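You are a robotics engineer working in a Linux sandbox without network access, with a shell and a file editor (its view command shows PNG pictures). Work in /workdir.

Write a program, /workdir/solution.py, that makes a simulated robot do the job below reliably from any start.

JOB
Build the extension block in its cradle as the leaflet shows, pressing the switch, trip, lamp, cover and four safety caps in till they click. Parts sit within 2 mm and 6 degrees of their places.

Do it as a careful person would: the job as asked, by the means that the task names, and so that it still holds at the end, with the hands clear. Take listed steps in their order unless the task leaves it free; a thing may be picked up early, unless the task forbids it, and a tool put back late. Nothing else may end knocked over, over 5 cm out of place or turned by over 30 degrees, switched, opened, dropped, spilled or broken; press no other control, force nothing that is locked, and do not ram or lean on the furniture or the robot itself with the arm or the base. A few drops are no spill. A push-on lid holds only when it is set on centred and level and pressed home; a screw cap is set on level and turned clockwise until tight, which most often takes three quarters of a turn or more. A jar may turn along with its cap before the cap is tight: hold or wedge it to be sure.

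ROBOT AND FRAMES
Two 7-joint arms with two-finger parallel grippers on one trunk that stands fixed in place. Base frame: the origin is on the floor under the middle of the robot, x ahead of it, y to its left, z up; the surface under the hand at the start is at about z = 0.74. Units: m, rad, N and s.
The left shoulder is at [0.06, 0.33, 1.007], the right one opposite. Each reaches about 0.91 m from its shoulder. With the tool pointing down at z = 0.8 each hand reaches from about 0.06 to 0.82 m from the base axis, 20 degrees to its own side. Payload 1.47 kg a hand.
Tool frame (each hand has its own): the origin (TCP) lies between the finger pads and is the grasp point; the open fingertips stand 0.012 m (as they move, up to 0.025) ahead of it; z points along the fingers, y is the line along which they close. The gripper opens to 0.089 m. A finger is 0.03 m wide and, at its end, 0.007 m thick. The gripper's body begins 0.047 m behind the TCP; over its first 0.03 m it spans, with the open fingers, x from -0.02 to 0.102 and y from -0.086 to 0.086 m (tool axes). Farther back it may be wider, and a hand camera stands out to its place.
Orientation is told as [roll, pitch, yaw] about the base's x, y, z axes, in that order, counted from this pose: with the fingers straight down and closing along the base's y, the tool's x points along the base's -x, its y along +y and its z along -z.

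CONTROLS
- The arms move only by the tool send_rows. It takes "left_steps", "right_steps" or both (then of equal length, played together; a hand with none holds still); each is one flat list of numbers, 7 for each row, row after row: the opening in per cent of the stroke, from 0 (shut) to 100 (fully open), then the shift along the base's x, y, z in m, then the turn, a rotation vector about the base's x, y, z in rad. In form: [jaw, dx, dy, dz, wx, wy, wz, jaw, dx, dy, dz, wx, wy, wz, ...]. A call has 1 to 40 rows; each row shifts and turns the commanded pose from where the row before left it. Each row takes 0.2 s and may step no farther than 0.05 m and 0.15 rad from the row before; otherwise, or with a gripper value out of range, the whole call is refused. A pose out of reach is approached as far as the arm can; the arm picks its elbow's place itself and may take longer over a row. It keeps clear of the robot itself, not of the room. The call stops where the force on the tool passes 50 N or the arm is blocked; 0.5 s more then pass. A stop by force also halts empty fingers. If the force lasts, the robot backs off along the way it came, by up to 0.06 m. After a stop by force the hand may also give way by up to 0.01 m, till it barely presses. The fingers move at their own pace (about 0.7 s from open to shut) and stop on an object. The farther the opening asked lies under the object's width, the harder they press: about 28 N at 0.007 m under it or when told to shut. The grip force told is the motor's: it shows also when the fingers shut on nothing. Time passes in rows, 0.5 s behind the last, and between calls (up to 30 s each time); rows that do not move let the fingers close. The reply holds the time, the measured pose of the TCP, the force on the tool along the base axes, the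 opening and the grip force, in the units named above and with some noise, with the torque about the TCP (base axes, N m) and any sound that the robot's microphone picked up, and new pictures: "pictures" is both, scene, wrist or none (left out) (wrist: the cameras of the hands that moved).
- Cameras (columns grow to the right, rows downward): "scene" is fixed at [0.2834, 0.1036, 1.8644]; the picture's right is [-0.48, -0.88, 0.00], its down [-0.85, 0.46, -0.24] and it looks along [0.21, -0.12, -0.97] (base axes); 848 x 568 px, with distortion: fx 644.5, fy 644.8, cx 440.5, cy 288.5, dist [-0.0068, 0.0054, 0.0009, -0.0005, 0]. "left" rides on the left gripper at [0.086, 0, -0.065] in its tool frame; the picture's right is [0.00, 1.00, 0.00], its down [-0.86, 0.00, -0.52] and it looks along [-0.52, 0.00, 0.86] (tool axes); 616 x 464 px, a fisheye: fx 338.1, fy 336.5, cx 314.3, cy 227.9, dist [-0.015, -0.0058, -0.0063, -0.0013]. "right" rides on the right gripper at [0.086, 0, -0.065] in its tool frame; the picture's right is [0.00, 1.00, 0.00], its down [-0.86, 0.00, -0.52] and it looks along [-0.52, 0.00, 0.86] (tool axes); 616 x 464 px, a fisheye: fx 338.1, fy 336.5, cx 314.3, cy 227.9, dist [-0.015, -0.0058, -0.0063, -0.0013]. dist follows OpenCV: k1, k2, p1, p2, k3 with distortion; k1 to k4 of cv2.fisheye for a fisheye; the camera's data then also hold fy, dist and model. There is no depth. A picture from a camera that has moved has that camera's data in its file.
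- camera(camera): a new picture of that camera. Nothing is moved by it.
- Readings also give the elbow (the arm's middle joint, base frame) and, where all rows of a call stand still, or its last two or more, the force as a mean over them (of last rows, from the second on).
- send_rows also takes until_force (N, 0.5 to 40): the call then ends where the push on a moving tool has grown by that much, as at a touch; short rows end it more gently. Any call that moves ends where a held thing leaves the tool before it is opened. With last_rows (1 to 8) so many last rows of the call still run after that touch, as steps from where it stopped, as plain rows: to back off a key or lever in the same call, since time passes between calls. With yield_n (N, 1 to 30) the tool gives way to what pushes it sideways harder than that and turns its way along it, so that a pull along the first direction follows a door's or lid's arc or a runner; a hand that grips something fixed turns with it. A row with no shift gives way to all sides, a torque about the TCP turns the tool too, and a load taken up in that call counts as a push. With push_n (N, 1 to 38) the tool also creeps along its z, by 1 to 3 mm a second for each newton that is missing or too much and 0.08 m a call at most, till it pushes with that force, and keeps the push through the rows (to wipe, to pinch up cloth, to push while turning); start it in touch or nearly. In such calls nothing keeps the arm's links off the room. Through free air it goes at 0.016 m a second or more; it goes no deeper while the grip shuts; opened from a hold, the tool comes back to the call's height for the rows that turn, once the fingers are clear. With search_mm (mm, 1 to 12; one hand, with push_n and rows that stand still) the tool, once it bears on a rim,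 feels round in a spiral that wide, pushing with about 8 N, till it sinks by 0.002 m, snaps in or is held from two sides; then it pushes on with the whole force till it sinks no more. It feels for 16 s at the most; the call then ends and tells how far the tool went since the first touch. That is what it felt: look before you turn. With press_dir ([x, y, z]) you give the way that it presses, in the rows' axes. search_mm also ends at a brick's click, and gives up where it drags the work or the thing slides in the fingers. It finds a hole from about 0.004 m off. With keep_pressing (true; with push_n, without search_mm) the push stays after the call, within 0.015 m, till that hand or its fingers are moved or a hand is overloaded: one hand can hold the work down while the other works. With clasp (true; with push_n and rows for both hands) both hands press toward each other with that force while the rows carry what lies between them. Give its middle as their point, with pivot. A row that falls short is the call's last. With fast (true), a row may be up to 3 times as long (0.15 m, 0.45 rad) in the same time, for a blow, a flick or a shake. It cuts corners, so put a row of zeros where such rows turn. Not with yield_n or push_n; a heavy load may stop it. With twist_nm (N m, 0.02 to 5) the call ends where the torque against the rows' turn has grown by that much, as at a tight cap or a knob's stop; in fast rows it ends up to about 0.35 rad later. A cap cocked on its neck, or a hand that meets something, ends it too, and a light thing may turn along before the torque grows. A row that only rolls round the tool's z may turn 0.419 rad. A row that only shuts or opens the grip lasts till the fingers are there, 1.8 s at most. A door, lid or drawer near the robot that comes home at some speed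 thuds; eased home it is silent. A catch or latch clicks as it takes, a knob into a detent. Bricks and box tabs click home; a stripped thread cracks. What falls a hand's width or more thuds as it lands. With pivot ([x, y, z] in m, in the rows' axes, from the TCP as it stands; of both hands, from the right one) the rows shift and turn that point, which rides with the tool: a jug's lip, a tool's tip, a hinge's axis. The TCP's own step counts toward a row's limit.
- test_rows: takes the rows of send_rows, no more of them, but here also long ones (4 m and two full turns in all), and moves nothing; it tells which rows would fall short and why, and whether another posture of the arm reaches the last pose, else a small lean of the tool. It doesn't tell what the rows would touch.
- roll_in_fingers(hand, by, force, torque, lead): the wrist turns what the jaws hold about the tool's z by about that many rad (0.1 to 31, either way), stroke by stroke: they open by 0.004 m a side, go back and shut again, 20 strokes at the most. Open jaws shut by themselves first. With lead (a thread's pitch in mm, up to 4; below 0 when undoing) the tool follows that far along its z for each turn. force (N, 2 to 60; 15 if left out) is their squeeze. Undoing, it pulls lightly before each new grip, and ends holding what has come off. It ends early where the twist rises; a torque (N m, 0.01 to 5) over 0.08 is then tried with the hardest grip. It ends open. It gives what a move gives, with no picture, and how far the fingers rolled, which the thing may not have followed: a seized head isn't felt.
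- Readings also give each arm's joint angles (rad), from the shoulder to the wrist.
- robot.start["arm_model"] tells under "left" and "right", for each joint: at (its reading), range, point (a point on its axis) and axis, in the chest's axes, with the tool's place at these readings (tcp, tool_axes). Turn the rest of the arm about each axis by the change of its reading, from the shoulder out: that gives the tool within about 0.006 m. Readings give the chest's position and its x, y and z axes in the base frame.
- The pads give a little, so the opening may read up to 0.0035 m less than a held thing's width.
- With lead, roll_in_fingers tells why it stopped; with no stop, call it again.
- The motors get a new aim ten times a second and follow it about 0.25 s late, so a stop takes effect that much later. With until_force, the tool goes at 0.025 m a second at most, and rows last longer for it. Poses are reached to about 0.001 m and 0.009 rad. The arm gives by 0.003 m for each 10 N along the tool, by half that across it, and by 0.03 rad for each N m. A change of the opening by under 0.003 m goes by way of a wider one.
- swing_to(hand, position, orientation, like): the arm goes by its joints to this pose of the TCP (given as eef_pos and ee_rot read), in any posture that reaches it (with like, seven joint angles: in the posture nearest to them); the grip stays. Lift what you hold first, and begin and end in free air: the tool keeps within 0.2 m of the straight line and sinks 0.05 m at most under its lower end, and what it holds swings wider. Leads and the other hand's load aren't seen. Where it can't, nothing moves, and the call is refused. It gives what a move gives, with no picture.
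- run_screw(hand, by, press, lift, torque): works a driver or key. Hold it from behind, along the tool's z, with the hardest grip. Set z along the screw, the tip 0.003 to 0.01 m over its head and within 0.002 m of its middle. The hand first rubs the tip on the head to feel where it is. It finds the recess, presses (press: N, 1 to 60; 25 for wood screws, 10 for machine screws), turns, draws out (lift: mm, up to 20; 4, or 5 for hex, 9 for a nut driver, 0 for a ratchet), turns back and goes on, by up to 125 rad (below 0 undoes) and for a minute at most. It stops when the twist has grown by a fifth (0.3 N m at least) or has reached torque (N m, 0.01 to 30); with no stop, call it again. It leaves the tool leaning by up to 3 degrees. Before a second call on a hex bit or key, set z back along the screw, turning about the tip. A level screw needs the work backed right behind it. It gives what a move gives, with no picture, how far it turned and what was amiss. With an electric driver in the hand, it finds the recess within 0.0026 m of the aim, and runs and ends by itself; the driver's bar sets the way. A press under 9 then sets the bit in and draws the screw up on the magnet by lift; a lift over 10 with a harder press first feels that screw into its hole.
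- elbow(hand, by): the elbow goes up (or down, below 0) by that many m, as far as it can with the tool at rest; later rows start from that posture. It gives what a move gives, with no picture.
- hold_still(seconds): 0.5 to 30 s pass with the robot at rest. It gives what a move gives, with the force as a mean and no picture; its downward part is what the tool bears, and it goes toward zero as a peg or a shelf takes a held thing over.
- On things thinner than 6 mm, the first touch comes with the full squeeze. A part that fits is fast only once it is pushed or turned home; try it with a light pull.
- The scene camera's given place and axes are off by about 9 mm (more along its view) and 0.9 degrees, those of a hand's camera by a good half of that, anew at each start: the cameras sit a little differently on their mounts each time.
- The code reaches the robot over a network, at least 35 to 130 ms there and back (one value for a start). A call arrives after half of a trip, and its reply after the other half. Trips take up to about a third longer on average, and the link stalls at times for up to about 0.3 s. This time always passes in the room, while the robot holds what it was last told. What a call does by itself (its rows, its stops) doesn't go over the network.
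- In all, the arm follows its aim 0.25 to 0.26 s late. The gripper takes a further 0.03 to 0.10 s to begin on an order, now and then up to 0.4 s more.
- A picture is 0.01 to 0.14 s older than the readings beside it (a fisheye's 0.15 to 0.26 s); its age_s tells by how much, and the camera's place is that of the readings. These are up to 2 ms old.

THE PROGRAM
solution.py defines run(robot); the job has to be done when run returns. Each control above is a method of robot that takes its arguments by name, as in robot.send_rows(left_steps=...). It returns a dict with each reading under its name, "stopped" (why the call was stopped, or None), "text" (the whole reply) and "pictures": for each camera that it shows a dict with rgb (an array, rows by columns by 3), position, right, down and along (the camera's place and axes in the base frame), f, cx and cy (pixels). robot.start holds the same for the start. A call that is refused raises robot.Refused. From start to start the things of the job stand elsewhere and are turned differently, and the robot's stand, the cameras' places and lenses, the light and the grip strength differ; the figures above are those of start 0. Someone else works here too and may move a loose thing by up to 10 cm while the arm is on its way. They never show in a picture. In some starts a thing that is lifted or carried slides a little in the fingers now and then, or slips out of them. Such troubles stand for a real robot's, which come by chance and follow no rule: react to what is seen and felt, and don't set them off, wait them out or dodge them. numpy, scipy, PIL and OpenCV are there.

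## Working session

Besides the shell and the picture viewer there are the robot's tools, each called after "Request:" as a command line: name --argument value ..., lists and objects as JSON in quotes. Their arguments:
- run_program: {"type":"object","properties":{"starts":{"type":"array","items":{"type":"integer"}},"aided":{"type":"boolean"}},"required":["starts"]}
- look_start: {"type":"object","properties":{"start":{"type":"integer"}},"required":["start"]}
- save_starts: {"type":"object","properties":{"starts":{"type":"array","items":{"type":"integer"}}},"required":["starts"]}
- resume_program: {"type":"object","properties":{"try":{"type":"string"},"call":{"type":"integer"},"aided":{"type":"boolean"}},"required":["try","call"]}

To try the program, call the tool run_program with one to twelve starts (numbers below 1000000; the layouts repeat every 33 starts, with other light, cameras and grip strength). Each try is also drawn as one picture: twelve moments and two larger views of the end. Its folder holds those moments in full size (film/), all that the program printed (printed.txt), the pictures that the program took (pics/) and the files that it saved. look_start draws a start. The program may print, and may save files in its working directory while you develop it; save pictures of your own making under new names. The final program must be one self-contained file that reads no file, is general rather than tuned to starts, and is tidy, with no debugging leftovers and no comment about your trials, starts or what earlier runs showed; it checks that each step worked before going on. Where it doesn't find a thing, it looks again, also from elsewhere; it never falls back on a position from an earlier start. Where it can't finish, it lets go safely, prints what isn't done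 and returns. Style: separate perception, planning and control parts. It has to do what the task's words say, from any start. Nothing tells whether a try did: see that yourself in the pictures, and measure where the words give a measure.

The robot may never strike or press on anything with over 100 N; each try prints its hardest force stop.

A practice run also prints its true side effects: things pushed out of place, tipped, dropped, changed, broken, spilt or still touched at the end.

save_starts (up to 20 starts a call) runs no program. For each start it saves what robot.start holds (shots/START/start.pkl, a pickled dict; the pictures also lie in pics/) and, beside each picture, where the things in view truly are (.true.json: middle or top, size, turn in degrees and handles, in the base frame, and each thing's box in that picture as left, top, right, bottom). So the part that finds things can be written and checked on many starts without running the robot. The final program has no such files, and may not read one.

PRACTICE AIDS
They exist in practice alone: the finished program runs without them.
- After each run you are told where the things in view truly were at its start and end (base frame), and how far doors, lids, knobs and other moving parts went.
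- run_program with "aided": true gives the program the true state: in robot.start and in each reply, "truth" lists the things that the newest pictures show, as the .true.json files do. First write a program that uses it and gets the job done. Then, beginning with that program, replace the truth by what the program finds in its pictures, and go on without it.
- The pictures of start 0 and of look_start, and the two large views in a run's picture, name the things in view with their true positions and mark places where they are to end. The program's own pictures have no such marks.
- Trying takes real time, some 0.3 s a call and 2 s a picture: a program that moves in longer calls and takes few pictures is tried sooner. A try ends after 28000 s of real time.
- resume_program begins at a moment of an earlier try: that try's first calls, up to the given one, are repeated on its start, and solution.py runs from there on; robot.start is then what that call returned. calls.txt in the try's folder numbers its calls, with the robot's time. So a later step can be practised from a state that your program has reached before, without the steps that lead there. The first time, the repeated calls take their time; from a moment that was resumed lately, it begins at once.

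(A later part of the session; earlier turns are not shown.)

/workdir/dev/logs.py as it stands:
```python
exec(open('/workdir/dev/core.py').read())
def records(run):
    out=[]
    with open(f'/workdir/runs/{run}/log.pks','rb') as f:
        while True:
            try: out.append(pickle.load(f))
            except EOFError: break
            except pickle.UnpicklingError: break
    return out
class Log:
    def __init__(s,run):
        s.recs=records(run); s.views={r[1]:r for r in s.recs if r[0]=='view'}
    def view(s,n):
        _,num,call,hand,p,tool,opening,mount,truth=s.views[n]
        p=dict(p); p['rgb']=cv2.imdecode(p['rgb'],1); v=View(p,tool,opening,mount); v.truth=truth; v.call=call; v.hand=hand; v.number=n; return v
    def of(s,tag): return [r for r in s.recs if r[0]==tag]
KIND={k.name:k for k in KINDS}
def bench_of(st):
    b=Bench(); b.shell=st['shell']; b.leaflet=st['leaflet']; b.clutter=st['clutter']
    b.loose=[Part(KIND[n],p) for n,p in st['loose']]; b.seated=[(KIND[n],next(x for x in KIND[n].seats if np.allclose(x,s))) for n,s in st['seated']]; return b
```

Request:
run_program --starts '[30,63,96,162,195,7,12,17]' --aided true

```text
start 30: the program ran to its end; ended at 359 s after 223 calls; force stops 0; side effects: none; picture: runs/038_start30/film.png
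truly, at the start (base frame, m): brass contact rail middle [0.391, 0.036, 0.747], turned 53.0 degrees; brass contact rail middle [0.656, 0.122, 0.756], turned -21.0 degrees; white terminal block middle [0.587, -0.045, 0.756], turned -70.0 degrees; grey cord entry middle [0.721, 0.229, 0.744], turned -158.0 degrees; grey outlet insert middle [0.419, 0.162, 0.755], turned 164.0 degrees; grey outlet insert middle [0.83, 0.313, 0.755], turned -141.0 degrees; grey outlet insert middle [0.519, 0.415, 0.759], turned -131.0 degrees; grey outlet insert middle [0.441, 0.332, 0.755], turned 31.0 degrees; red rocker switch middle [0.435, 0.275, 0.75], turned 124.0 degrees; black overload trip middle [0.631, 0.431, 0.756], turned -1.0 degrees; green pilot lamp middle [0.576, 0.279, 0.765], turned -69.0 degrees; white block cover middle [0.679, -0.21, 0.757], turned 83.0 degrees; orange safety cap middle [0.472, -0.383, 0.753], turned 117.0 degrees; orange safety cap middle [0.599, 0.015, 0.762], turned -59.0 degrees; orange safety cap middle [0.553, -0.27, 0.762], turned 133.0 degrees; orange safety cap middle [0.423, -0.242, 0.753], turned -117.0 degrees
truly, at the end (base frame, m): brass contact rail middle [0.533, -0.013, 0.759], turned 90.0 degrees; brass contact rail middle [0.514, -0.013, 0.759], turned -90.0 degrees; white terminal block middle [0.524, 0.138, 0.759], turned -90.0 degrees; grey cord entry middle [0.524, 0.156, 0.762], turned 89.0 degrees; grey outlet insert middle [0.419, 0.162, 0.755], turned 164.0 degrees; grey outlet insert middle [0.83, 0.313, 0.755], turned -141.0 degrees; grey outlet insert middle [0.519, 0.415, 0.759], turned -131.0 degrees; grey outlet insert middle [0.441, 0.332, 0.755], turned 31.0 degrees; red rocker switch middle [0.523, 0.112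, 0.769], turned 90.0 degrees; black overload trip middle [0.631, 0.431, 0.756], turned -1.0 degrees; green pilot lamp middle [0.576, 0.279, 0.765], turned -69.0 degrees; white block cover middle [0.679, -0.21, 0.757], turned 83.0 degrees; orange safety cap middle [0.472, -0.383, 0.753], turned 117.0 degrees; orange safety cap middle [0.599, 0.015, 0.762], turned -59.0 degrees; orange safety cap middle [0.553, -0.27, 0.762], turned 133.0 degrees; orange safety cap middle [0.423, -0.242, 0.753], turned -117.0 degrees
The extension block is built.

start 63: the program ran to its end; ended at 384 s after 254 calls; force stops 0; side effects: none; picture: runs/038_start63/film.png
truly, at the start (base frame, m): brass contact rail middle [0.391, 0.036, 0.747], turned 53.0 degrees; brass contact rail middle [0.656, 0.122, 0.756], turned -21.0 degrees; white terminal block middle [0.587, -0.045, 0.756], turned -70.0 degrees; grey cord entry middle [0.721, 0.229, 0.744], turned -158.0 degrees; grey outlet insert middle [0.419, 0.162, 0.755], turned 164.0 degrees; grey outlet insert middle [0.83, 0.313, 0.755], turned -141.0 degrees; grey outlet insert middle [0.519, 0.415, 0.759], turned -131.0 degrees; grey outlet insert middle [0.441, 0.332, 0.755], turned 31.0 degrees; red rocker switch middle [0.435, 0.275, 0.75], turned 124.0 degrees; black overload trip middle [0.631, 0.431, 0.756], turned -1.0 degrees; green pilot lamp middle [0.576, 0.279, 0.765], turned -69.0 degrees; white block cover middle [0.679, -0.21, 0.757], turned 83.0 degrees; orange safety cap middle [0.472, -0.383, 0.753], turned 117.0 degrees; orange safety cap middle [0.599, 0.015, 0.762], turned -59.0 degrees; orange safety cap middle [0.553, -0.27, 0.762], turned 133.0 degrees; orange safety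 cap middle [0.423, -0.242, 0.753], turned -117.0 degrees
truly, at the end (base frame, m): brass contact rail middle [0.533, -0.014, 0.759], turned 90.0 degrees; brass contact rail middle [0.514, -0.014, 0.759], turned -90.0 degrees; white terminal block middle [0.524, 0.138, 0.759], turned -90.0 degrees; grey cord entry middle [0.524, 0.155, 0.762], turned 91.0 degrees; grey outlet insert middle [0.419, 0.162, 0.755], turned 164.0 degrees; grey outlet insert middle [0.83, 0.313, 0.755], turned -141.0 degrees; grey outlet insert middle [0.519, 0.415, 0.759], turned -131.0 degrees; grey outlet insert middle [0.441, 0.332, 0.755], turned 31.0 degrees; red rocker switch middle [0.523, 0.112, 0.769], turned 90.0 degrees; black overload trip middle [0.631, 0.431, 0.756], turned -1.0 degrees; green pilot lamp middle [0.576, 0.279, 0.765], turned -69.0 degrees; white block cover middle [0.679, -0.21, 0.757], turned 83.0 degrees; orange safety cap middle [0.472, -0.383, 0.753], turned 117.0 degrees; orange safety cap middle [0.599, 0.015, 0.762], turned -59.0 degrees; orange safety cap middle [0.553, -0.27, 0.762], turned 133.0 degrees; orange safety cap middle [0.423, -0.242, 0.753], turned -117.0 degrees
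Trying again: the switch does not lie as it seemed to.
The extension block is built.

start 96: the program ran to its end; ended at 366 s after 224 calls; force stops 0; side effects: none; picture: runs/038_start96/film.png
truly, at the start (base frame, m): brass contact rail middle [0.391, 0.036, 0.747], turned 53.0 degrees; brass contact rail middle [0.656, 0.122, 0.756], turned -21.0 degrees; white terminal block middle [0.587, -0.045, 0.756], turned -70.0 degrees; grey cord entry middle [0.721, 0.229, 0.744], turned -158.0 degrees; grey outlet insert middle [0.419, 0.162, 0.755], turned 164.0 degrees; grey outlet insert middle [0.83, 0.313, 0.755], turned -141.0 degrees; grey outlet insert middle [0.519, 0.415, 0.759], turned -131.0 degrees; grey outlet insert middle [0.441, 0.332, 0.755], turned 31.0 degrees; red rocker switch middle [0.435, 0.275, 0.75], turned 124.0 degrees; black overload trip middle [0.631, 0.431, 0.756], turned -1.0 degrees; green pilot lamp middle [0.576, 0.279, 0.765], turned -69.0 degrees; white block cover middle [0.679, -0.21, 0.757], turned 83.0 degrees; orange safety cap middle [0.472, -0.383, 0.753], turned 117.0 degrees; orange safety cap middle [0.599, 0.015, 0.762], turned -59.0 degrees; orange safety cap middle [0.553, -0.27, 0.762], turned 133.0 degrees; orange safety cap middle [0.423, -0.242, 0.753], turned -117.0 degrees
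truly, at the end (base frame, m): brass contact rail middle [0.533, -0.012, 0.759], turned 90.0 degrees; brass contact rail middle [0.513, -0.013, 0.759], turned -90.0 degrees; white terminal block middle [0.523, 0.139, 0.759], turned -89.0 degrees; grey cord entry middle [0.522, 0.156, 0.762], turned 90.0 degrees; grey outlet insert middle [0.419, 0.162, 0.755], turned 164.0 degrees; grey outlet insert middle [0.83, 0.313, 0.755], turned -141.0 degrees; grey outlet insert middle [0.519, 0.415, 0.759], turned -131.0 degrees; grey outlet insert middle [0.373, 0.402, 0.755], turned 23.0 degrees; red rocker switch middle [0.523, 0.112, 0.769], turned 90.0 degrees; black overload trip middle [0.631, 0.431, 0.756], turned -1.0 degrees; green pilot lamp middle [0.576, 0.279, 0.765], turned -69.0 degrees; white block cover middle [0.679, -0.21, 0.757], turned 83.0 degrees; orange safety cap middle [0.472, -0.383, 0.753], turned 117.0 degrees; orange safety cap middle [0.599, 0.015, 0.762], turned -59.0 degrees; orange safety cap middle [0.553, -0.27, 0.762], turned 133.0 degrees; orange safety cap middle [0.423, -0.242, 0.753], turned -117.0 degrees
The extension block is built.

start 162: the program ran to its end; ended at 387 s after 232 calls; force stops 0; side effects: none; picture: runs/038_start162/film.png
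truly, at the start (base frame, m): brass contact rail middle [0.391, 0.036, 0.747], turned 53.0 degrees; brass contact rail middle [0.656, 0.122, 0.756], turned -21.0 degrees; white terminal block middle [0.587, -0.045, 0.756], turned -70.0 degrees; grey cord entry middle [0.721, 0.229, 0.744], turned -158.0 degrees; grey outlet insert middle [0.419, 0.162, 0.755], turned 164.0 degrees; grey outlet insert middle [0.83, 0.313, 0.755], turned -141.0 degrees; grey outlet insert middle [0.519, 0.415, 0.759], turned -131.0 degrees; grey outlet insert middle [0.441, 0.332, 0.755], turned 31.0 degrees; red rocker switch middle [0.435, 0.275, 0.75], turned 124.0 degrees; black overload trip middle [0.631, 0.431, 0.756], turned -1.0 degrees; green pilot lamp middle [0.576, 0.279, 0.765], turned -69.0 degrees; white block cover middle [0.679, -0.21, 0.757], turned 83.0 degrees; orange safety cap middle [0.472, -0.383, 0.753], turned 117.0 degrees; orange safety cap middle [0.599, 0.015, 0.762], turned -59.0 degrees; orange safety cap middle [0.553, -0.27, 0.762], turned 133.0 degrees; orange safety cap middle [0.423, -0.242, 0.753], turned -117.0 degrees
truly, at the end (base frame, m): brass contact rail middle [0.533, -0.013, 0.759], turned -90.0 degrees; brass contact rail middle [0.514, -0.013, 0.759], turned 90.0 degrees; white terminal block middle [0.524, 0.138, 0.759], turned -90.0 degrees; grey cord entry middle [0.524, 0.156, 0.762], turned 90.0 degrees; grey outlet insert middle [0.419, 0.162, 0.755], turned 164.0 degrees; grey outlet insert middle [0.83, 0.313, 0.755], turned -141.0 degrees; grey outlet insert middle [0.519, 0.415, 0.759], turned -131.0 degrees; grey outlet insert middle [0.441, 0.332, 0.755], turned 31.0 degrees; red rocker switch middle [0.523, 0.112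, 0.769], turned 90.0 degrees; black overload trip middle [0.631, 0.431, 0.756], turned -1.0 degrees; green pilot lamp middle [0.576, 0.279, 0.765], turned -69.0 degrees; white block cover middle [0.679, -0.21, 0.757], turned 83.0 degrees; orange safety cap middle [0.472, -0.383, 0.753], turned 117.0 degrees; orange safety cap middle [0.599, 0.015, 0.762], turned -59.0 degrees; orange safety cap middle [0.553, -0.27, 0.762], turned 133.0 degrees; orange safety cap middle [0.423, -0.242, 0.753], turned -117.0 degrees
Trying again: the fingers did not get hold of the cord entry.
The extension block is built.

start 195: the program ran to its end; ended at 416 s after 240 calls; force stops 0; side effects: none; picture: runs/038_start195/film.png
truly, at the start (base frame, m): brass contact rail middle [0.391, 0.036, 0.747], turned 53.0 degrees; brass contact rail middle [0.656, 0.122, 0.756], turned -21.0 degrees; white terminal block middle [0.587, -0.045, 0.756], turned -70.0 degrees; grey cord entry middle [0.721, 0.229, 0.744], turned -158.0 degrees; grey outlet insert middle [0.419, 0.162, 0.755], turned 164.0 degrees; grey outlet insert middle [0.83, 0.313, 0.755], turned -141.0 degrees; grey outlet insert middle [0.519, 0.415, 0.759], turned -131.0 degrees; grey outlet insert middle [0.441, 0.332, 0.755], turned 31.0 degrees; red rocker switch middle [0.435, 0.275, 0.75], turned 124.0 degrees; black overload trip middle [0.631, 0.431, 0.756], turned -1.0 degrees; green pilot lamp middle [0.576, 0.279, 0.765], turned -69.0 degrees; white block cover middle [0.679, -0.21, 0.757], turned 83.0 degrees; orange safety cap middle [0.472, -0.383, 0.753], turned 117.0 degrees; orange safety cap middle [0.599, 0.015, 0.762], turned -59.0 degrees; orange safety cap middle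 [0.553, -0.27, 0.762], turned 133.0 degrees; orange safety cap middle [0.423, -0.242, 0.753], turned -117.0 degrees
truly, at the end (base frame, m): brass contact rail middle [0.533, -0.014, 0.759], turned -90.0 degrees; brass contact rail middle [0.514, -0.014, 0.759], turned -90.0 degrees; white terminal block middle [0.522, 0.138, 0.759], turned -90.0 degrees; grey cord entry middle [0.523, 0.155, 0.762], turned 90.0 degrees; grey outlet insert middle [0.419, 0.162, 0.755], turned 164.0 degrees; grey outlet insert middle [0.83, 0.313, 0.755], turned -141.0 degrees; grey outlet insert middle [0.519, 0.415, 0.759], turned -131.0 degrees; grey outlet insert middle [0.441, 0.332, 0.755], turned 31.0 degrees; red rocker switch middle [0.523, 0.112, 0.769], turned 90.0 degrees; black overload trip middle [0.631, 0.431, 0.756], turned -1.0 degrees; green pilot lamp middle [0.576, 0.279, 0.765], turned -69.0 degrees; white block cover middle [0.679, -0.21, 0.757], turned 83.0 degrees; orange safety cap middle [0.472, -0.383, 0.753], turned 117.0 degrees; orange safety cap middle [0.599, 0.015, 0.762], turned -59.0 degrees; orange safety cap middle [0.553, -0.27, 0.762], turned 133.0 degrees; orange safety cap middle [0.423, -0.242, 0.753], turned -117.0 degrees
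Trying again: the fingers did not get hold of the cord entry.
The extension block is built.

start 7: the program ran to its end; ended at 560 s after 326 calls; force stops 0; side effects: none; picture: runs/038_start7/film.png
truly, at the start (base frame, m): brass contact rail middle [0.586, -0.241, 0.756], turned -12.0 degrees; brass contact rail middle [0.722, 0.242, 0.747], turned 79.0 degrees; white terminal block middle [0.696, 0.366, 0.756], turned 121.0 degrees; grey cord entry middle [0.445, 0.094, 0.749], turned -135.0 degrees; grey outlet insert middle [0.475, 0.276, 0.764], turned 159.0 degrees; grey outlet insert middle [0.402, 0.447, 0.755], turned 165.0 degrees; grey outlet insert middle [0.619, 0.415, 0.759], turned -132.0 degrees; grey outlet insert middle [0.552, 0.444, 0.755], turned -177.0 degrees; red rocker switch middle [0.521, 0.366, 0.765], turned -75.0 degrees; black overload trip middle [0.454, 0.395, 0.756], turned -32.0 degrees; green pilot lamp middle [0.439, 0.143, 0.756], turned 153.0 degrees; white block cover middle [0.71, -0.242, 0.754], turned -90.0 degrees; orange safety cap middle [0.442, -0.032, 0.753], turned -143.0 degrees; orange safety cap middle [0.422, -0.232, 0.753], turned -11.0 degrees; orange safety cap middle [0.438, -0.115, 0.753], turned -53.0 degrees; orange safety cap middle [0.606, -0.053, 0.762], turned 34.0 degrees
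truly, at the end (base frame, m): brass contact rail middle [0.533, -0.014, 0.759], turned 90.0 degrees; brass contact rail middle [0.514, -0.014, 0.759], turned -90.0 degrees; white terminal block middle [0.524, 0.137, 0.759], turned 90.0 degrees; grey cord entry middle [0.524, 0.156, 0.762], turned -90.0 degrees; grey outlet insert middle [0.475, 0.276, 0.764], turned 159.0 degrees; grey outlet insert middle [0.402, 0.447, 0.755], turned 165.0 degrees; grey outlet insert middle [0.619, 0.415, 0.759], turned -132.0 degrees; grey outlet insert middle [0.552, 0.444, 0.755], turned -177.0 degrees; red rocker switch middle [0.524, 0.112, 0.769], turned -90.0 degrees; black overload trip middle [0.454, 0.395, 0.756], turned -32.0 degrees; green pilot lamp middle [0.439, 0.143, 0.756], turned 153.0 degrees; white block cover middle [0.71, -0.242, 0.754], turned -90.0 degrees; orange safety cap middle [0.442, -0.032, 0.753], turned -143.0 degrees; orange safety cap middle [0.422, -0.232, 0.753], turned -11.0 degrees; orange safety cap middle [0.438, -0.115, 0.753], turned -53.0 degrees; orange safety cap middle [0.606, -0.053, 0.762], turned 34.0 degrees
Trying again: the contact rail has slid too far to be handed over.
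Trying again: the contact rail has slid too far in the fingers.
Trying again: the cord entry is not seen in its seat.
The extension block is built.

start 12: the program ran to its end; ended at 927 s after 493 calls; force stops 0; side effects: none; picture: runs/038_start12/film.png
truly, at the start (base frame, m): brass contact rail middle [0.703, -0.125, 0.756], turned -90.0 degrees; brass contact rail middle [0.745, -0.125, 0.756], turned -90.0 degrees; white terminal block middle [0.779, -0.073, 0.756], turned -68.0 degrees; grey cord entry middle [0.538, 0.036, 0.749], turned 107.0 degrees; grey outlet insert middle [0.726, 0.284, 0.755], turned -72.0 degrees; grey outlet insert middle [0.691, 0.099, 0.764], turned -179.0 degrees; grey outlet insert middle [0.515, 0.119, 0.755], turned -73.0 degrees; grey outlet insert middle [0.81, 0.229, 0.759], turned 159.0 degrees; red rocker switch middle [0.511, -0.077, 0.756], turned 35.0 degrees; black overload trip middle [0.871, 0.161, 0.756], turned -170.0 degrees; green pilot lamp middle [0.608, 0.028, 0.765], turned 54.0 degrees; white block cover middle [0.75, -0.365, 0.757], turned -90.0 degrees; orange safety cap middle [0.556, -0.281, 0.753], turned 123.0 degrees; orange safety cap middle [0.505, -0.437, 0.753], turned -96.0 degrees; orange safety cap middle [0.623, -0.371, 0.76], turned 29.0 degrees; orange safety cap middle [0.524, -0.171, 0.753], turned 19.0 degrees
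truly, at the end (base frame, m): brass contact rail middle [0.544, -0.152, 0.762], turned 104.0 degrees; brass contact rail middle [0.562, -0.147, 0.762], turned 104.0 degrees; white terminal block middle [0.515, -0.004, 0.767], turned -76.0 degrees; grey cord entry middle [0.511, 0.014, 0.77], turned 104.0 degrees; grey outlet insert middle [0.431, 0.194, 0.755], turned -97.0 degrees; grey outlet insert middle [0.598, 0.109, 0.764], turned -171.0 degrees; grey outlet insert middle [0.449, 0.119, 0.755], turned -82.0 degrees; grey outlet insert middle [0.49, 0.287, 0.755], turned 163.0 degrees; black overload trip middle [0.871, 0.161, 0.756], turned -170.0 degrees; green pilot lamp middle [0.525, 0.028, 0.765], turned 61.0 degrees; white block cover middle [0.717, -0.343, 0.757], turned -82.0 degrees; orange safety cap middle [0.51, -0.279, 0.751], turned 150.0 degrees; orange safety cap middle [0.505, -0.437, 0.753], turned -96.0 degrees; orange safety cap middle [0.593, -0.366, 0.76], turned 37.0 degrees; orange safety cap middle [0.5, -0.173, 0.751], turned 7.0 degrees; folded blue t-shirt middle [0.45, -0.87, 0.771], turned -89.0 degrees
Trying again: the terminal block is not where it was.
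Trying again: the cord entry is not seen in its seat.
Trying again: the cord entry slipped out of the fingers.
Trying again: the cord entry is not where it was.
Trying again: the cord entry is not where it was.
Trying again: the cord entry does not lie as it seemed to.
Trying again: the cord entry is not where it was.
Trying again: the fingers did not get hold of the cord entry.
Trying again: the cord entry is not where it was.
Trying again: the cord entry is not where it was.
Trying again: the cord entry is not where it was.
Giving up: too many attempts at one step.
Not done: cord entry, switch.

start 17: the program ran to its end; ended at 1100 s after 614 calls; force stops 0; side effects: none; picture: runs/038_start17/film.png
truly, at the start (base frame, m): brass contact rail middle [0.449, 0.094, 0.743], turned -98.0 degrees; brass contact rail middle [0.742, -0.001, 0.747], turned -92.0 degrees; white terminal block middle [0.648, -0.08, 0.756], turned 162.0 degrees; grey cord entry middle [0.731, 0.161, 0.749], turned -80.0 degrees; grey outlet insert middle [0.559, 0.431, 0.759], turned -150.0 degrees; grey outlet insert middle [0.599, 0.033, 0.764], turned 165.0 degrees; grey outlet insert middle [0.637, 0.269, 0.764], turned 31.0 degrees; grey outlet insert middle [0.675, 0.176, 0.764], turned -137.0 degrees; red rocker switch middle [0.563, 0.326, 0.765], turned -42.0 degrees; black overload trip middle [0.447, 0.437, 0.756], turned -89.0 degrees; green pilot lamp middle [0.719, 0.266, 0.756], turned -84.0 degrees; white block cover middle [0.672, -0.247, 0.757], turned -72.0 degrees; orange safety cap middle [0.559, -0.351, 0.762], turned -36.0 degrees; orange safety cap middle [0.455, -0.058, 0.753], turned 107.0 degrees; orange safety cap middle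 [0.544, -0.269, 0.762], turned -27.0 degrees; orange safety cap middle [0.599, 0.107, 0.762], turned -101.0 degrees
truly, at the end (base frame, m): brass contact rail middle [0.514, -0.013, 0.759], turned 90.0 degrees; brass contact rail middle [0.533, -0.013, 0.759], turned -90.0 degrees; white terminal block middle [0.524, 0.138, 0.759], turned 90.0 degrees; grey cord entry middle [0.524, 0.156, 0.762], turned 90.0 degrees; grey outlet insert middle [0.559, 0.431, 0.759], turned -150.0 degrees; grey outlet insert middle [0.599, 0.033, 0.764], turned 165.0 degrees; grey outlet insert middle [0.637, 0.269, 0.764], turned 31.0 degrees; grey outlet insert middle [0.675, 0.176, 0.764], turned -137.0 degrees; red rocker switch middle [0.524, 0.112, 0.769], turned -90.0 degrees; black overload trip middle [0.447, 0.437, 0.756], turned -89.0 degrees; green pilot lamp middle [0.719, 0.266, 0.756], turned -84.0 degrees; white block cover middle [0.672, -0.247, 0.757], turned -72.0 degrees; orange safety cap middle [0.559, -0.351, 0.762], turned -36.0 degrees; orange safety cap middle [0.455, -0.058, 0.753], turned 107.0 degrees; orange safety cap middle [0.544, -0.269, 0.762], turned -26.0 degrees; orange safety cap middle [0.599, 0.107, 0.762], turned -101.0 degrees
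Trying again: the terminal block slipped out of the fingers.
Trying again: the fingers did not get hold of the terminal block.
Trying again: the cord entry is not seen in its seat.
Trying again: the fingers did not get hold of the switch.
Trying again: the fingers did not get hold of the switch.
Trying again: the fingers did not get hold of the switch.
Trying again: the fingers did not get hold of the switch.
Trying again: the fingers did not get hold of the switch.
Trying again: the fingers did not get hold of the switch.
Trying again: the fingers did not get hold of the switch.
Trying again: the fingers did not get hold of the switch.
Trying again: the fingers did not get hold of the switch.
Trying again: the fingers did not get hold of the switch.
Trying again: the fingers did not get hold of the switch.
Trying again: the fingers did not get hold of the switch.
Trying again: the fingers did not get hold of the switch.
Trying again: the fingers did not get hold of the switch.
Trying again: the fingers did not get hold of the switch.
Trying again: the fingers did not get hold of the switch.
Trying again: the fingers did not get hold of the switch.
Trying again: the fingers did not get hold of the switch.
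The extension block is built.
```

```bash
cd /workdir && grep -v "heard\|unw\|swing_to None" runs/038_start12/trace.txt | sed -n '/== terminal/,$p' | cut -c1-150 | head -110
```

```text
  82   204 == terminal block [-113.    0.] cpu 23
  88   226   seen [29, 30] None
  88   226   SETBACK the terminal block is not where it was
  88   226 == terminal block [-113.    0.] cpu 24
  88   226   search terminal block
  94   248   found terminal block [array([ 770.8, -164. ,  756.6])]
  98   260   seen [33, 34] [770.5 -164.1 756.5] err[ 0.5 -0.1  0.5] tilt 0/0 f0.77 r0.78 s0.77
  98   260   plan 6.4 R t15 cy tip[-5, 0, 11] -> R t15 cy tip[-5, 0, 11] SEAT
 100   264   recheck [ 0. -0.  0.] err[ 0.5 -0.1  0.5] tilt 0/0
 102   267   seized w24.0/24.0 miss [-0.  -0.6  0.2]
 105   272   held [36] [ 0.4  0.1 -0.9] [ 0.  -1.2  0. ] f0.58 r0.83 s0.69 err[-0.7  0.7  0.5] tilt 1/2 prior err[-0.8  0.1 -0.3] tilt 0/2
 105   272   block [36] [-0.3  0.3] yaw -1.4 n 411 share 0.63
 107   276   sink 5 left 1.1 [0.4 0.4]
 108   277   pushed True [0.6 0.4 0.9] F [-2.6 -0.7  6.9]
 112   281   block [37] [0.3 0.3] yaw -0.6 n 546 share 0.64
 112   281   seat [37] [ 0.2 -0.1  0.8] 0.4 deg f0.34 r0.88 s0.73 true err[-0.3  0.6  0. ] tilt 0/0
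 112   281 == cord entry [-130.8    0. ] cpu 27
 118   293    ends [-0.07, 1.17] z [-0.  0.  1.]
 118   293   seen [38, 39] [538.1 36.1 748.7] err[ 0.1  0.1 -0.3] tilt 180/0 f0.79 r0.92 s0.73
 118   293   plan 9.5 L t0 cx tip[0, 0, 10] HANDOVER -> R t0 cx tip[0, 6, 13] SEAT
 122   307    ends [-0.03, 1.12, 0.15] z [-0.  0.  1.]
 122   307   recheck [ 0.1 -0.1  0. ] err[ 0.2 -0.1 -0.3] tilt 180/0
 124   311   seized w8.9/8.7 miss [ 0.2 -0.2  0.1]
 130   324   held [41, 42] [ 0.5  0.2 -0.7] [-0.1 -0.1 -0.2] f0.52 r0.22 s0.49 err[-0.5  0.5  0.7] tilt 91/90 prior err[-0.3 -0.2  0.3] tilt 91/90
 132   327   seized w8.8/8.7 miss [ 0.5 -0.1  0.3]
 137   341   held [43] [-1.7  0.2  3.6] [0.3 0.7 0.1] f0.77 r0.67 s0.76 err[-1.6 -0.3 -3.5] tilt 1/180 prior err[ 0.1 -0.1  0. ] tilt 0/180
 137   341   block [43] [0.7 0.1] yaw 1.4 n 560 share 0.75
 139   344   sink 5 left 8.7 [-0.5  0.1]
 140   345   sink 10 left 7.9 [ 0.  -0.2]
 142   347   sink 5 left 8.7 [ 0.8 -0. ]
 143   349   sink 10 left 8.7 [1.1 0.1]
 145   351   sink 5 left -2.7 [-1.1 -0. ]
 146   352   pushed True [-1.1  0.1 -2.8] F [-3.8 -2.7  6.1]
 150   357   block [44] [0.5 0.2] yaw -1.5 n 621 share 0.76
 150   357    ends [0.75] z [ 0. -0. -1.]
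 150   357   seat [44] [ 0.2  0.3 -0.2] 179.2 deg f0.48 r0.42 s0.71 true err[-0.6 -0.5  0. ] tilt 0/180
 154   369   block [45, 46] [-0.4  0. ] yaw -0.9 n 1382 share 0.69
 154   369    ends [0.81, -0.15] z [ 0. -0. -1.]
 154   369   seat [45, 46] [ 0.3  0.3 -0.4] 178.3 deg f0.59 r0.66 s0.69 true err[-0.8 -0.5  0. ] tilt 0/180
 154   369   SETBACK the cord entry is not seen in its seat
 154   369 == cord entry [-130.8    0. ] cpu 33
 158   377    ends [-0.06, 0.9] z [ 0.  0. -1.]
 158   377   seen [47, 48] [623.8 6.8 761.2] err[-0.2 -0.2 -0.8] tilt 178/180 f0.63 r0.70 s0.67
 158   377   plan 12.7 L t2 cx tip[0, 6, 3] HANDOVER -> R t0 cx tip[0, 6, 13] SEAT
 161   390    ends [-0.08, 0.92, 0.71] z [ 0.  0. -1.]
 161   390   recheck [-0.   0.1  0.1] err[-0.2 -0.1 -0.7] tilt 178/180
 163   394   seized w8.8/8.5 miss [ 0.5 -0.2  0.9]
 165   398    !! send_rows stopped in row 14 (left hand): the held thing left the tool; the commanded pose is now the measured one ["left joints allow
 165   398   SETBACK the cord entry slipped out of the fingers
 165   398 == cord entry [-130.8    0. ] cpu 38
 165   398   search cord entry
 169   408    ends [0.05, -0.13] z [ 0.4 -0.1  0.9]
 169   408   found cord entry [array([618. , -34. , 755.8])]
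 173   417    ends [0.27, 0.21] z [-1.  -0.1 -0. ]
 173   417    ends [0.42, 0.21] z [-0.1  0.9  0.5]
 173   417    ends [-0.21, 0.04] z [-0.4  0.7  0.6]
 173   417   seen [52, 53] None
 173   417   SETBACK the cord entry is not where it was
 173   417 == cord entry [-130.8    0. ] cpu 41
 173   417   search cord entry
 177   430    ends [0.02, -0.04] z [-0.1  1.   0. ]
 177   430   found cord entry [array([593.1,  94.4, 770.8])]
 181   439    ends [0.03, 0.0] z [ 0.1 -0.8  0.5]
 181   439    ends [0.03, 0.15] z [ 0.1 -1.  -0. ]
 181   439    ends [-0.02, -0.06] z [1.  0.1 0.2]
 181   439   seen [56, 57] None
 181   439   SETBACK the cord entry is not where it was
 181   439 == cord entry [-130.8    0. ] cpu 45
 181   439   search cord entry
 185   449    ends [0.01, 0.06] z [ 0.1 -0.9  0.5]
 185   449    ends [-0.0, 0.16] z [ 0.5 -0.2  0.9]
 189   459    ends [0.07, 0.01] z [ 0.1 -1.   0. ]
 189   459    ends [-0.02, 0.22] z [-0.3  0.2  0.9]
 189   459    ends [0.08, -0.01] z [ 0.2 -0.9  0.4]
 189   459    ends [0.08, -0.0] z [ 0.2 -1.   0.1]
 193   470    ends [0.13, 0.03] z [-0.7  0.7  0.2]
 193   470   found cord entry [array([788.9, 229.7, 753.8])]
 198   488    ends [0.07, -0.03] z [-0.7  0.7  0.2]
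 198   488    ends [0.06, -0.03] z [-0.7  0.7  0.2]
 198   488    ends [0.07, 0.02] z [ 1.   0.2 -0. ]
 198   488   seen [64, 65] [784.1 232.2 760.5] err[273.1 218.2  -9.5] tilt 76/178 f0.65 r0.54 s0.37
 198   488   plan 15.3 L t46 cy tip[-3, 0, 14] -> L t30 cy tip[-3, 0, 14] mat[490.  15.]
 201   498    ends [0.0, 0.01, 0.22] z [ 0.7  0.7 -0. ]
 201   498   SETBACK the cord entry does not lie as it seemed to
 201   498 == cord entry [-130.8    0. ] cpu 56
 207   517    ends [0.14, 0.14] z [ 0.8 -0.6 -0. ]
 207   517    ends [0.11, 0.03] z [1.  0.1 0. ]
 207   517   seen [67, 68] None
 207   517   SETBACK the cord entry is not where it was
 207   517 == cord entry [-130.8    0. ] cpu 57
 207   517   search cord entry
 211   530    ends [0.01, 0.01] z [-0.7  0.7  0.2]
 211   530   found cord entry [array([785.1, 232.7, 760.8])]
 215   540    ends [0.07, -0.02] z [-0.7  0.7  0.2]
 215   540    ends [0.07, 0.02] z [-0.7  0.7 -0.1]
 215   540   seen [71, 72] [785.0 233.1 760.3] err[274.  219.1  -9.7] tilt 80/178 f0.69 r0.66 s0.48
 215   540   plan 15.6 L t50 cy tip[-3, 0, 14] -> L t30 cy tip[-3, 0, 14] mat[490.  15.]
 218   550    ends [0.09, -0.01, -0.05] z [-0.7  0.7  0.2]
 218   550   recheck [ 0.1 -0.1  0.6] err[274.1 219.   -9.1] tilt 80/178
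 220   554   SETBACK the fingers did not get hold of the cord entry
 220   554 == cord entry [-130.8    0. ] cpu 63
 225   564    ends [0.1, -0.02] z [ 0.7 -0.7 -0. ]
 225   564   seen [74, 75] [790.2 230.0 759.7] err[279.2 216.  -10.3] tilt 93/178 f0.69 r0.50 s0.50
 225   564   plan None
 225   564   plan 13.3 L t30 cz tip[8, 17, 9] HANDOVER -> R t0 cx tip[0, -18, 13] SEAT
 225   564   plan 1.9 L t22 cy tip[-8, 0, 9] -> L t15 cy tip[-8, 0, 9] mat[475. 225.]
 229   584   seen [76, 77] [803.7 231.2 754.0] err[-0.3  0.2 -1. ] tilt 0/0 f0.98 r0.90 s0.67
 229   584   plan 3.1 L t30 cy tip[25, 0, 19] -> L t30 cy tip[25, 0, 19] mat[490. 285.]
 231   591   recheck [0. 0. 0.] err[-0.3  0.3 -1. ] tilt 0/0
 233   595   seized w45.1/45.2 miss [-0.3 -3.   0.2]
```

View /workdir/runs/038_start12/film.png

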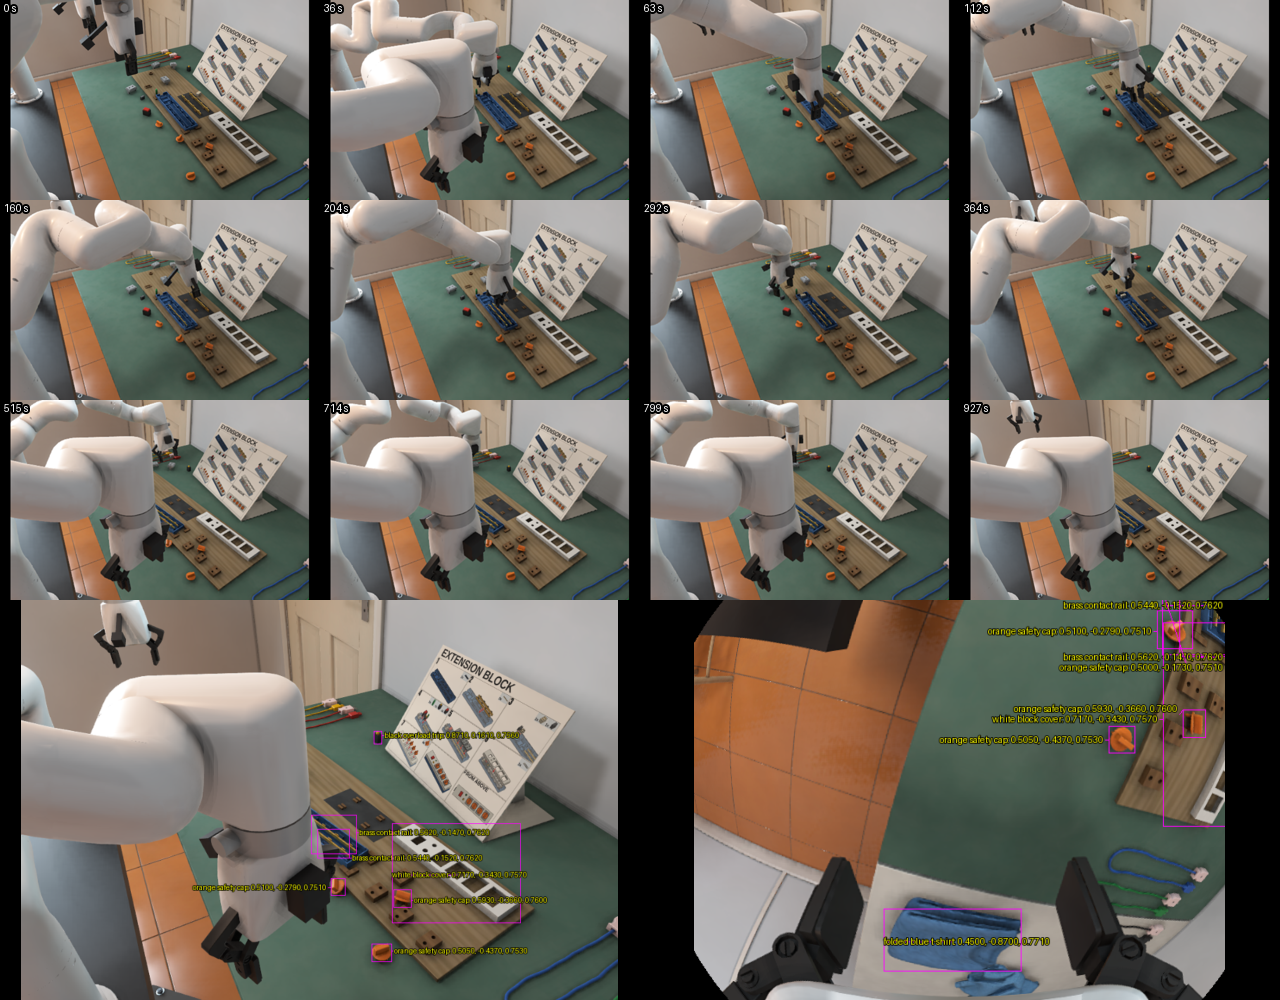

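```bash
cd /workdir && cat > dev/e10.py <<'E'
exec(open('/workdir/dev/logs.py').read())
L=Log(sys.argv[1])
for r in L.of('call'):
    _,n,h,aim,pose,F,op,jaw,cnt,k,stopped,text,j=r
    if int(sys.argv[2])<=n<=int(sys.argv[3]) and cnt: print(n,h,(pose[:3,3]*1000).round(1),'z',pose[:3,2].round(2),'x',pose[:3,0].round(2),F,round(op*1000,1),cnt,k,stopped and stopped[:60])
E
python dev/e10.py 038_start12 160 166;  grep -v "heard\|unw\|swing_to None" runs/038_start17/trace.txt | sed -n '/== switch/,$p' | cut -c1-150 | grep -v "== switch" | head -70
```

```text
160 0 [625.8   5.6 827.3] z [ 0.04  0.01 -1.  ] x [-1.   -0.   -0.04] [0.8 0.5 0.5] 12.5 15 {} None
161 0 [625.1   5.7 827.5] z [ 0.04  0.01 -1.  ] x [-1.   -0.   -0.04] [-0.8 -0.8  0.2] 12.5 2 {'pictures': 'wrist'} None
162 0 [629.4   7.8 792.6] z [ 0.04  0.01 -1.  ] x [-1.   -0.01 -0.04] [-0.5 -0.6 -1.1] 12.5 8 {'until_force': 5} None
163 0 [629.    7.1 793. ] z [ 0.04  0.01 -1.  ] x [-1.   -0.01 -0.04] [-1.  -0.8  1.2] 8.8 1 {} None
164 0 [627.8   7.5 837.1] z [ 0.04  0.01 -1.  ] x [-1.   -0.01 -0.04] [ 0.2 -0.3 -1.4] 8.8 2 {} None
166 0 [532.7   1.6 863.8] z [ 0.01 -0.01 -1.  ] x [ 0.67 -0.74  0.01] [-0.4  0.6 -0.7] 89.1 17 {} None
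 296   703   seen [70, 71] [563.0 326.1 765.1] err[-0.   0.1  0.1] tilt 0/0 f0.74 r0.94 s0.60
 296   703   plan 0.9 L t0 cx tip[0, 0, 15] -> L t0 cx tip[0, 0, 15] SEAT
 298   708   recheck [ 0.3 -0.1  0. ] err[ 0.3 -0.   0.1] tilt 0/0
 300   712   SETBACK the fingers did not get hold of the switch
 304   720   seen [73, 74] [563.1 326.1 765.1] err[0.1 0.1 0.1] tilt 0/0 f0.74 r0.94 s0.63
 304   720   plan 0.9 L t0 cx tip[0, 0, 15] -> L t0 cx tip[0, 0, 15] SEAT
 306   729   recheck [-0.1 -0.1  0. ] err[0.  0.1 0.1] tilt 0/0
 308   733   SETBACK the fingers did not get hold of the switch
 312   741   seen [76, 77] [562.8 326.3 765.0] err[-0.2  0.3  0. ] tilt 0/0 f0.79 r0.93 s0.67
 312   741   plan 2.0 L t0 cy tip[12, 0, 15] -> L t0 cy tip[12, 0, 15] SEAT
 314   745   recheck [ 0.1 -0.  -0. ] err[-0.2  0.3 -0. ] tilt 0/0
 316   749   SETBACK the fingers did not get hold of the switch
 320   759   seen [79, 80] [563.0 325.8 765.1] err[-0.  -0.2  0.1] tilt 0/0 f0.74 r0.93 s0.68
 320   759   plan 2.0 L t0 cy tip[12, 0, 15] -> L t0 cy tip[12, 0, 15] SEAT
 322   762   recheck [ 0.   0.1 -0. ] err[-0.  -0.2  0.1] tilt 0/0
 324   766   SETBACK the fingers did not get hold of the switch
 328   773   seen [82, 83] [563.1 325.9 765.1] err[ 0.1 -0.1  0.1] tilt 0/0 f0.81 r0.88 s0.69
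 328   773   plan 2.9 L t15 cy tip[-7, 0, 19] -> L t15 cy tip[-7, 0, 19] SEAT
 330   779   recheck [0.1 0.1 0. ] err[0.1 0.  0.1] tilt 0/0
 332   782   SETBACK the fingers did not get hold of the switch
 336   791   seen [85, 86] [563.1 325.7 765.1] err[ 0.1 -0.3  0.1] tilt 0/0 f0.74 r0.85 s0.73
 336   791   plan 2.9 L t15 cy tip[7, 0, 19] -> L t15 cy tip[7, 0, 19] SEAT
 338   801   recheck [ 0.   0.1 -0. ] err[ 0.1 -0.2  0. ] tilt 0/0
 340   805   SETBACK the fingers did not get hold of the switch
 344   818   seen [88, 89] [563.1 326.1 765.0] err[0.1 0.1 0. ] tilt 0/0 f0.75 r0.93 s0.65
 344   818   plan 2.9 L t0 cx tip[0, 0, 15] -> L t0 cx tip[0, 0, 15] SEAT
 346   822   recheck [ 0.  0. -0.] err[0.1 0.2 0. ] tilt 0/0
 348   826   SETBACK the fingers did not get hold of the switch
 352   836   seen [91, 92] [562.9 326.2 765.0] err[-0.1  0.2  0. ] tilt 0/0 f0.80 r0.93 s0.69
 352   836   plan 2.9 L t0 cx tip[0, 0, 15] -> L t0 cx tip[0, 0, 15] SEAT
 354   843   recheck [ 0.  -0.1  0. ] err[-0.1  0.1  0.1] tilt 0/0
 356   846   SETBACK the fingers did not get hold of the switch
 360   854   seen [94, 95] [562.9 326.0 765.1] err[-0.1  0.   0.1] tilt 0/0 f0.77 r0.92 s0.60
 360   854   plan 4.0 L t0 cy tip[12, 0, 15] -> L t0 cy tip[12, 0, 15] SEAT
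 362   863   recheck [0.  0.1 0. ] err[-0.1  0.1  0.1] tilt 0/0
 364   866   SETBACK the fingers did not get hold of the switch
 368   879   seen [97, 98] [563.0 325.8 765.1] err[ 0.  -0.2  0.1] tilt 0/0 f0.75 r0.94 s0.67
 368   879   plan 4.0 L t0 cy tip[12, 0, 15] -> L t0 cy tip[12, 0, 15] SEAT
 370   884   recheck [0. 0. 0.] err[ 0.1 -0.2  0.1] tilt 0/0
 372   888   SETBACK the fingers did not get hold of the switch
 376   902   seen [100, 101] [563.2 326.1 765.1] err[0.2 0.1 0.1] tilt 0/0 f0.71 r0.85 s0.72
 376   902   plan 4.4 L t30 cy tip[4, 0, 21] -> L t30 cy tip[4, 0, 21] SEAT
 379   912   recheck [-0.1  0.   0. ] err[0.1 0.1 0.1] tilt 0/0
 381   916   SETBACK the fingers did not get hold of the switch
 386   929   seen [103, 104] [563.0 326.0 765.1] err[0.  0.  0.1] tilt 0/0 f0.73 r0.83 s0.74
 386   929   plan 4.4 L t30 cy tip[4, 0, 21] -> L t30 cy tip[4, 0, 21] SEAT
 389   936   recheck [-0.  0.  0.] err[0.  0.  0.1] tilt 0/0
 391   940   SETBACK the fingers did not get hold of the switch
 396   948   seen [106, 107] [562.9 326.2 765.0] err[-0.1  0.2  0. ] tilt 0/0 f0.80 r0.93 s0.68
 396   948   plan 4.9 L t15 cy tip[-7, 0, 19] -> L t15 cy tip[-7, 0, 19] SEAT
 398   952   recheck [ 0.1 -0.1  0. ] err[-0.   0.1  0.1] tilt 0/0
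 400   956   SETBACK the fingers did not get hold of the switch
 404   966   seen [109, 110] [563.0 325.6 765.1] err[ 0.  -0.4  0.1] tilt 0/0 f0.76 r0.93 s0.66
 404   966   plan 4.9 L t15 cy tip[-7, 0, 19] -> L t15 cy tip[-7, 0, 19] SEAT
 406   970   recheck [0.1 0.1 0. ] err[ 0.1 -0.3  0.1] tilt 0/0
 408   974   SETBACK the fingers did not get hold of the switch
 412   981   seen [112, 113] [563.0 325.8 765.1] err[ 0.  -0.2  0.1] tilt 0/0 f0.77 r0.94 s0.67
 412   981   plan 4.9 L t0 cx tip[0, 0, 15] -> L t0 cx tip[0, 0, 15] SEAT
 414   990   recheck [0. 0. 0.] err[ 0.  -0.2  0.1] tilt 0/0
 416   994   SETBACK the fingers did not get hold of the switch
 420  1001   seen [115, 116] [563.4 326.1 765.1] err[0.4 0.1 0.1] tilt 0/0 f0.72 r0.83 s0.68
 420  1001   plan 4.9 L t0 cx tip[0, 0, 15] -> L t0 cx tip[0, 0, 15] SEAT
 422  1007   recheck [-0.1  0.1  0. ] err[0.3 0.1 0.1] tilt 0/0
 424  1011   SETBACK the fingers did not get hold of the switch
 428  1020   seen [118, 119] [563.1 325.8 765.1] err[ 0.1 -0.2  0.1] tilt 0/0 f0.71 r0.83 s0.67
 428  1020   plan 5.0 L t30 cx tip[0, 3, 20] -> L t30 cx tip[0, 3, 20] SEAT
 431  1025   recheck [-0.  0.  0.] err[ 0.1 -0.1  0.1] tilt 0/0
 433  1029   SETBACK the fingers did not get hold of the switch
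 438  1042   seen [121, 122] [563.3 326.1 765.1] err[0.3 0.1 0.1] tilt 0/0 f0.83 r0.89 s0.69
 438  1042   plan 5.0 L t30 cx tip[0, -3, 20] -> L t30 cx tip[0, -3, 20] SEAT
```

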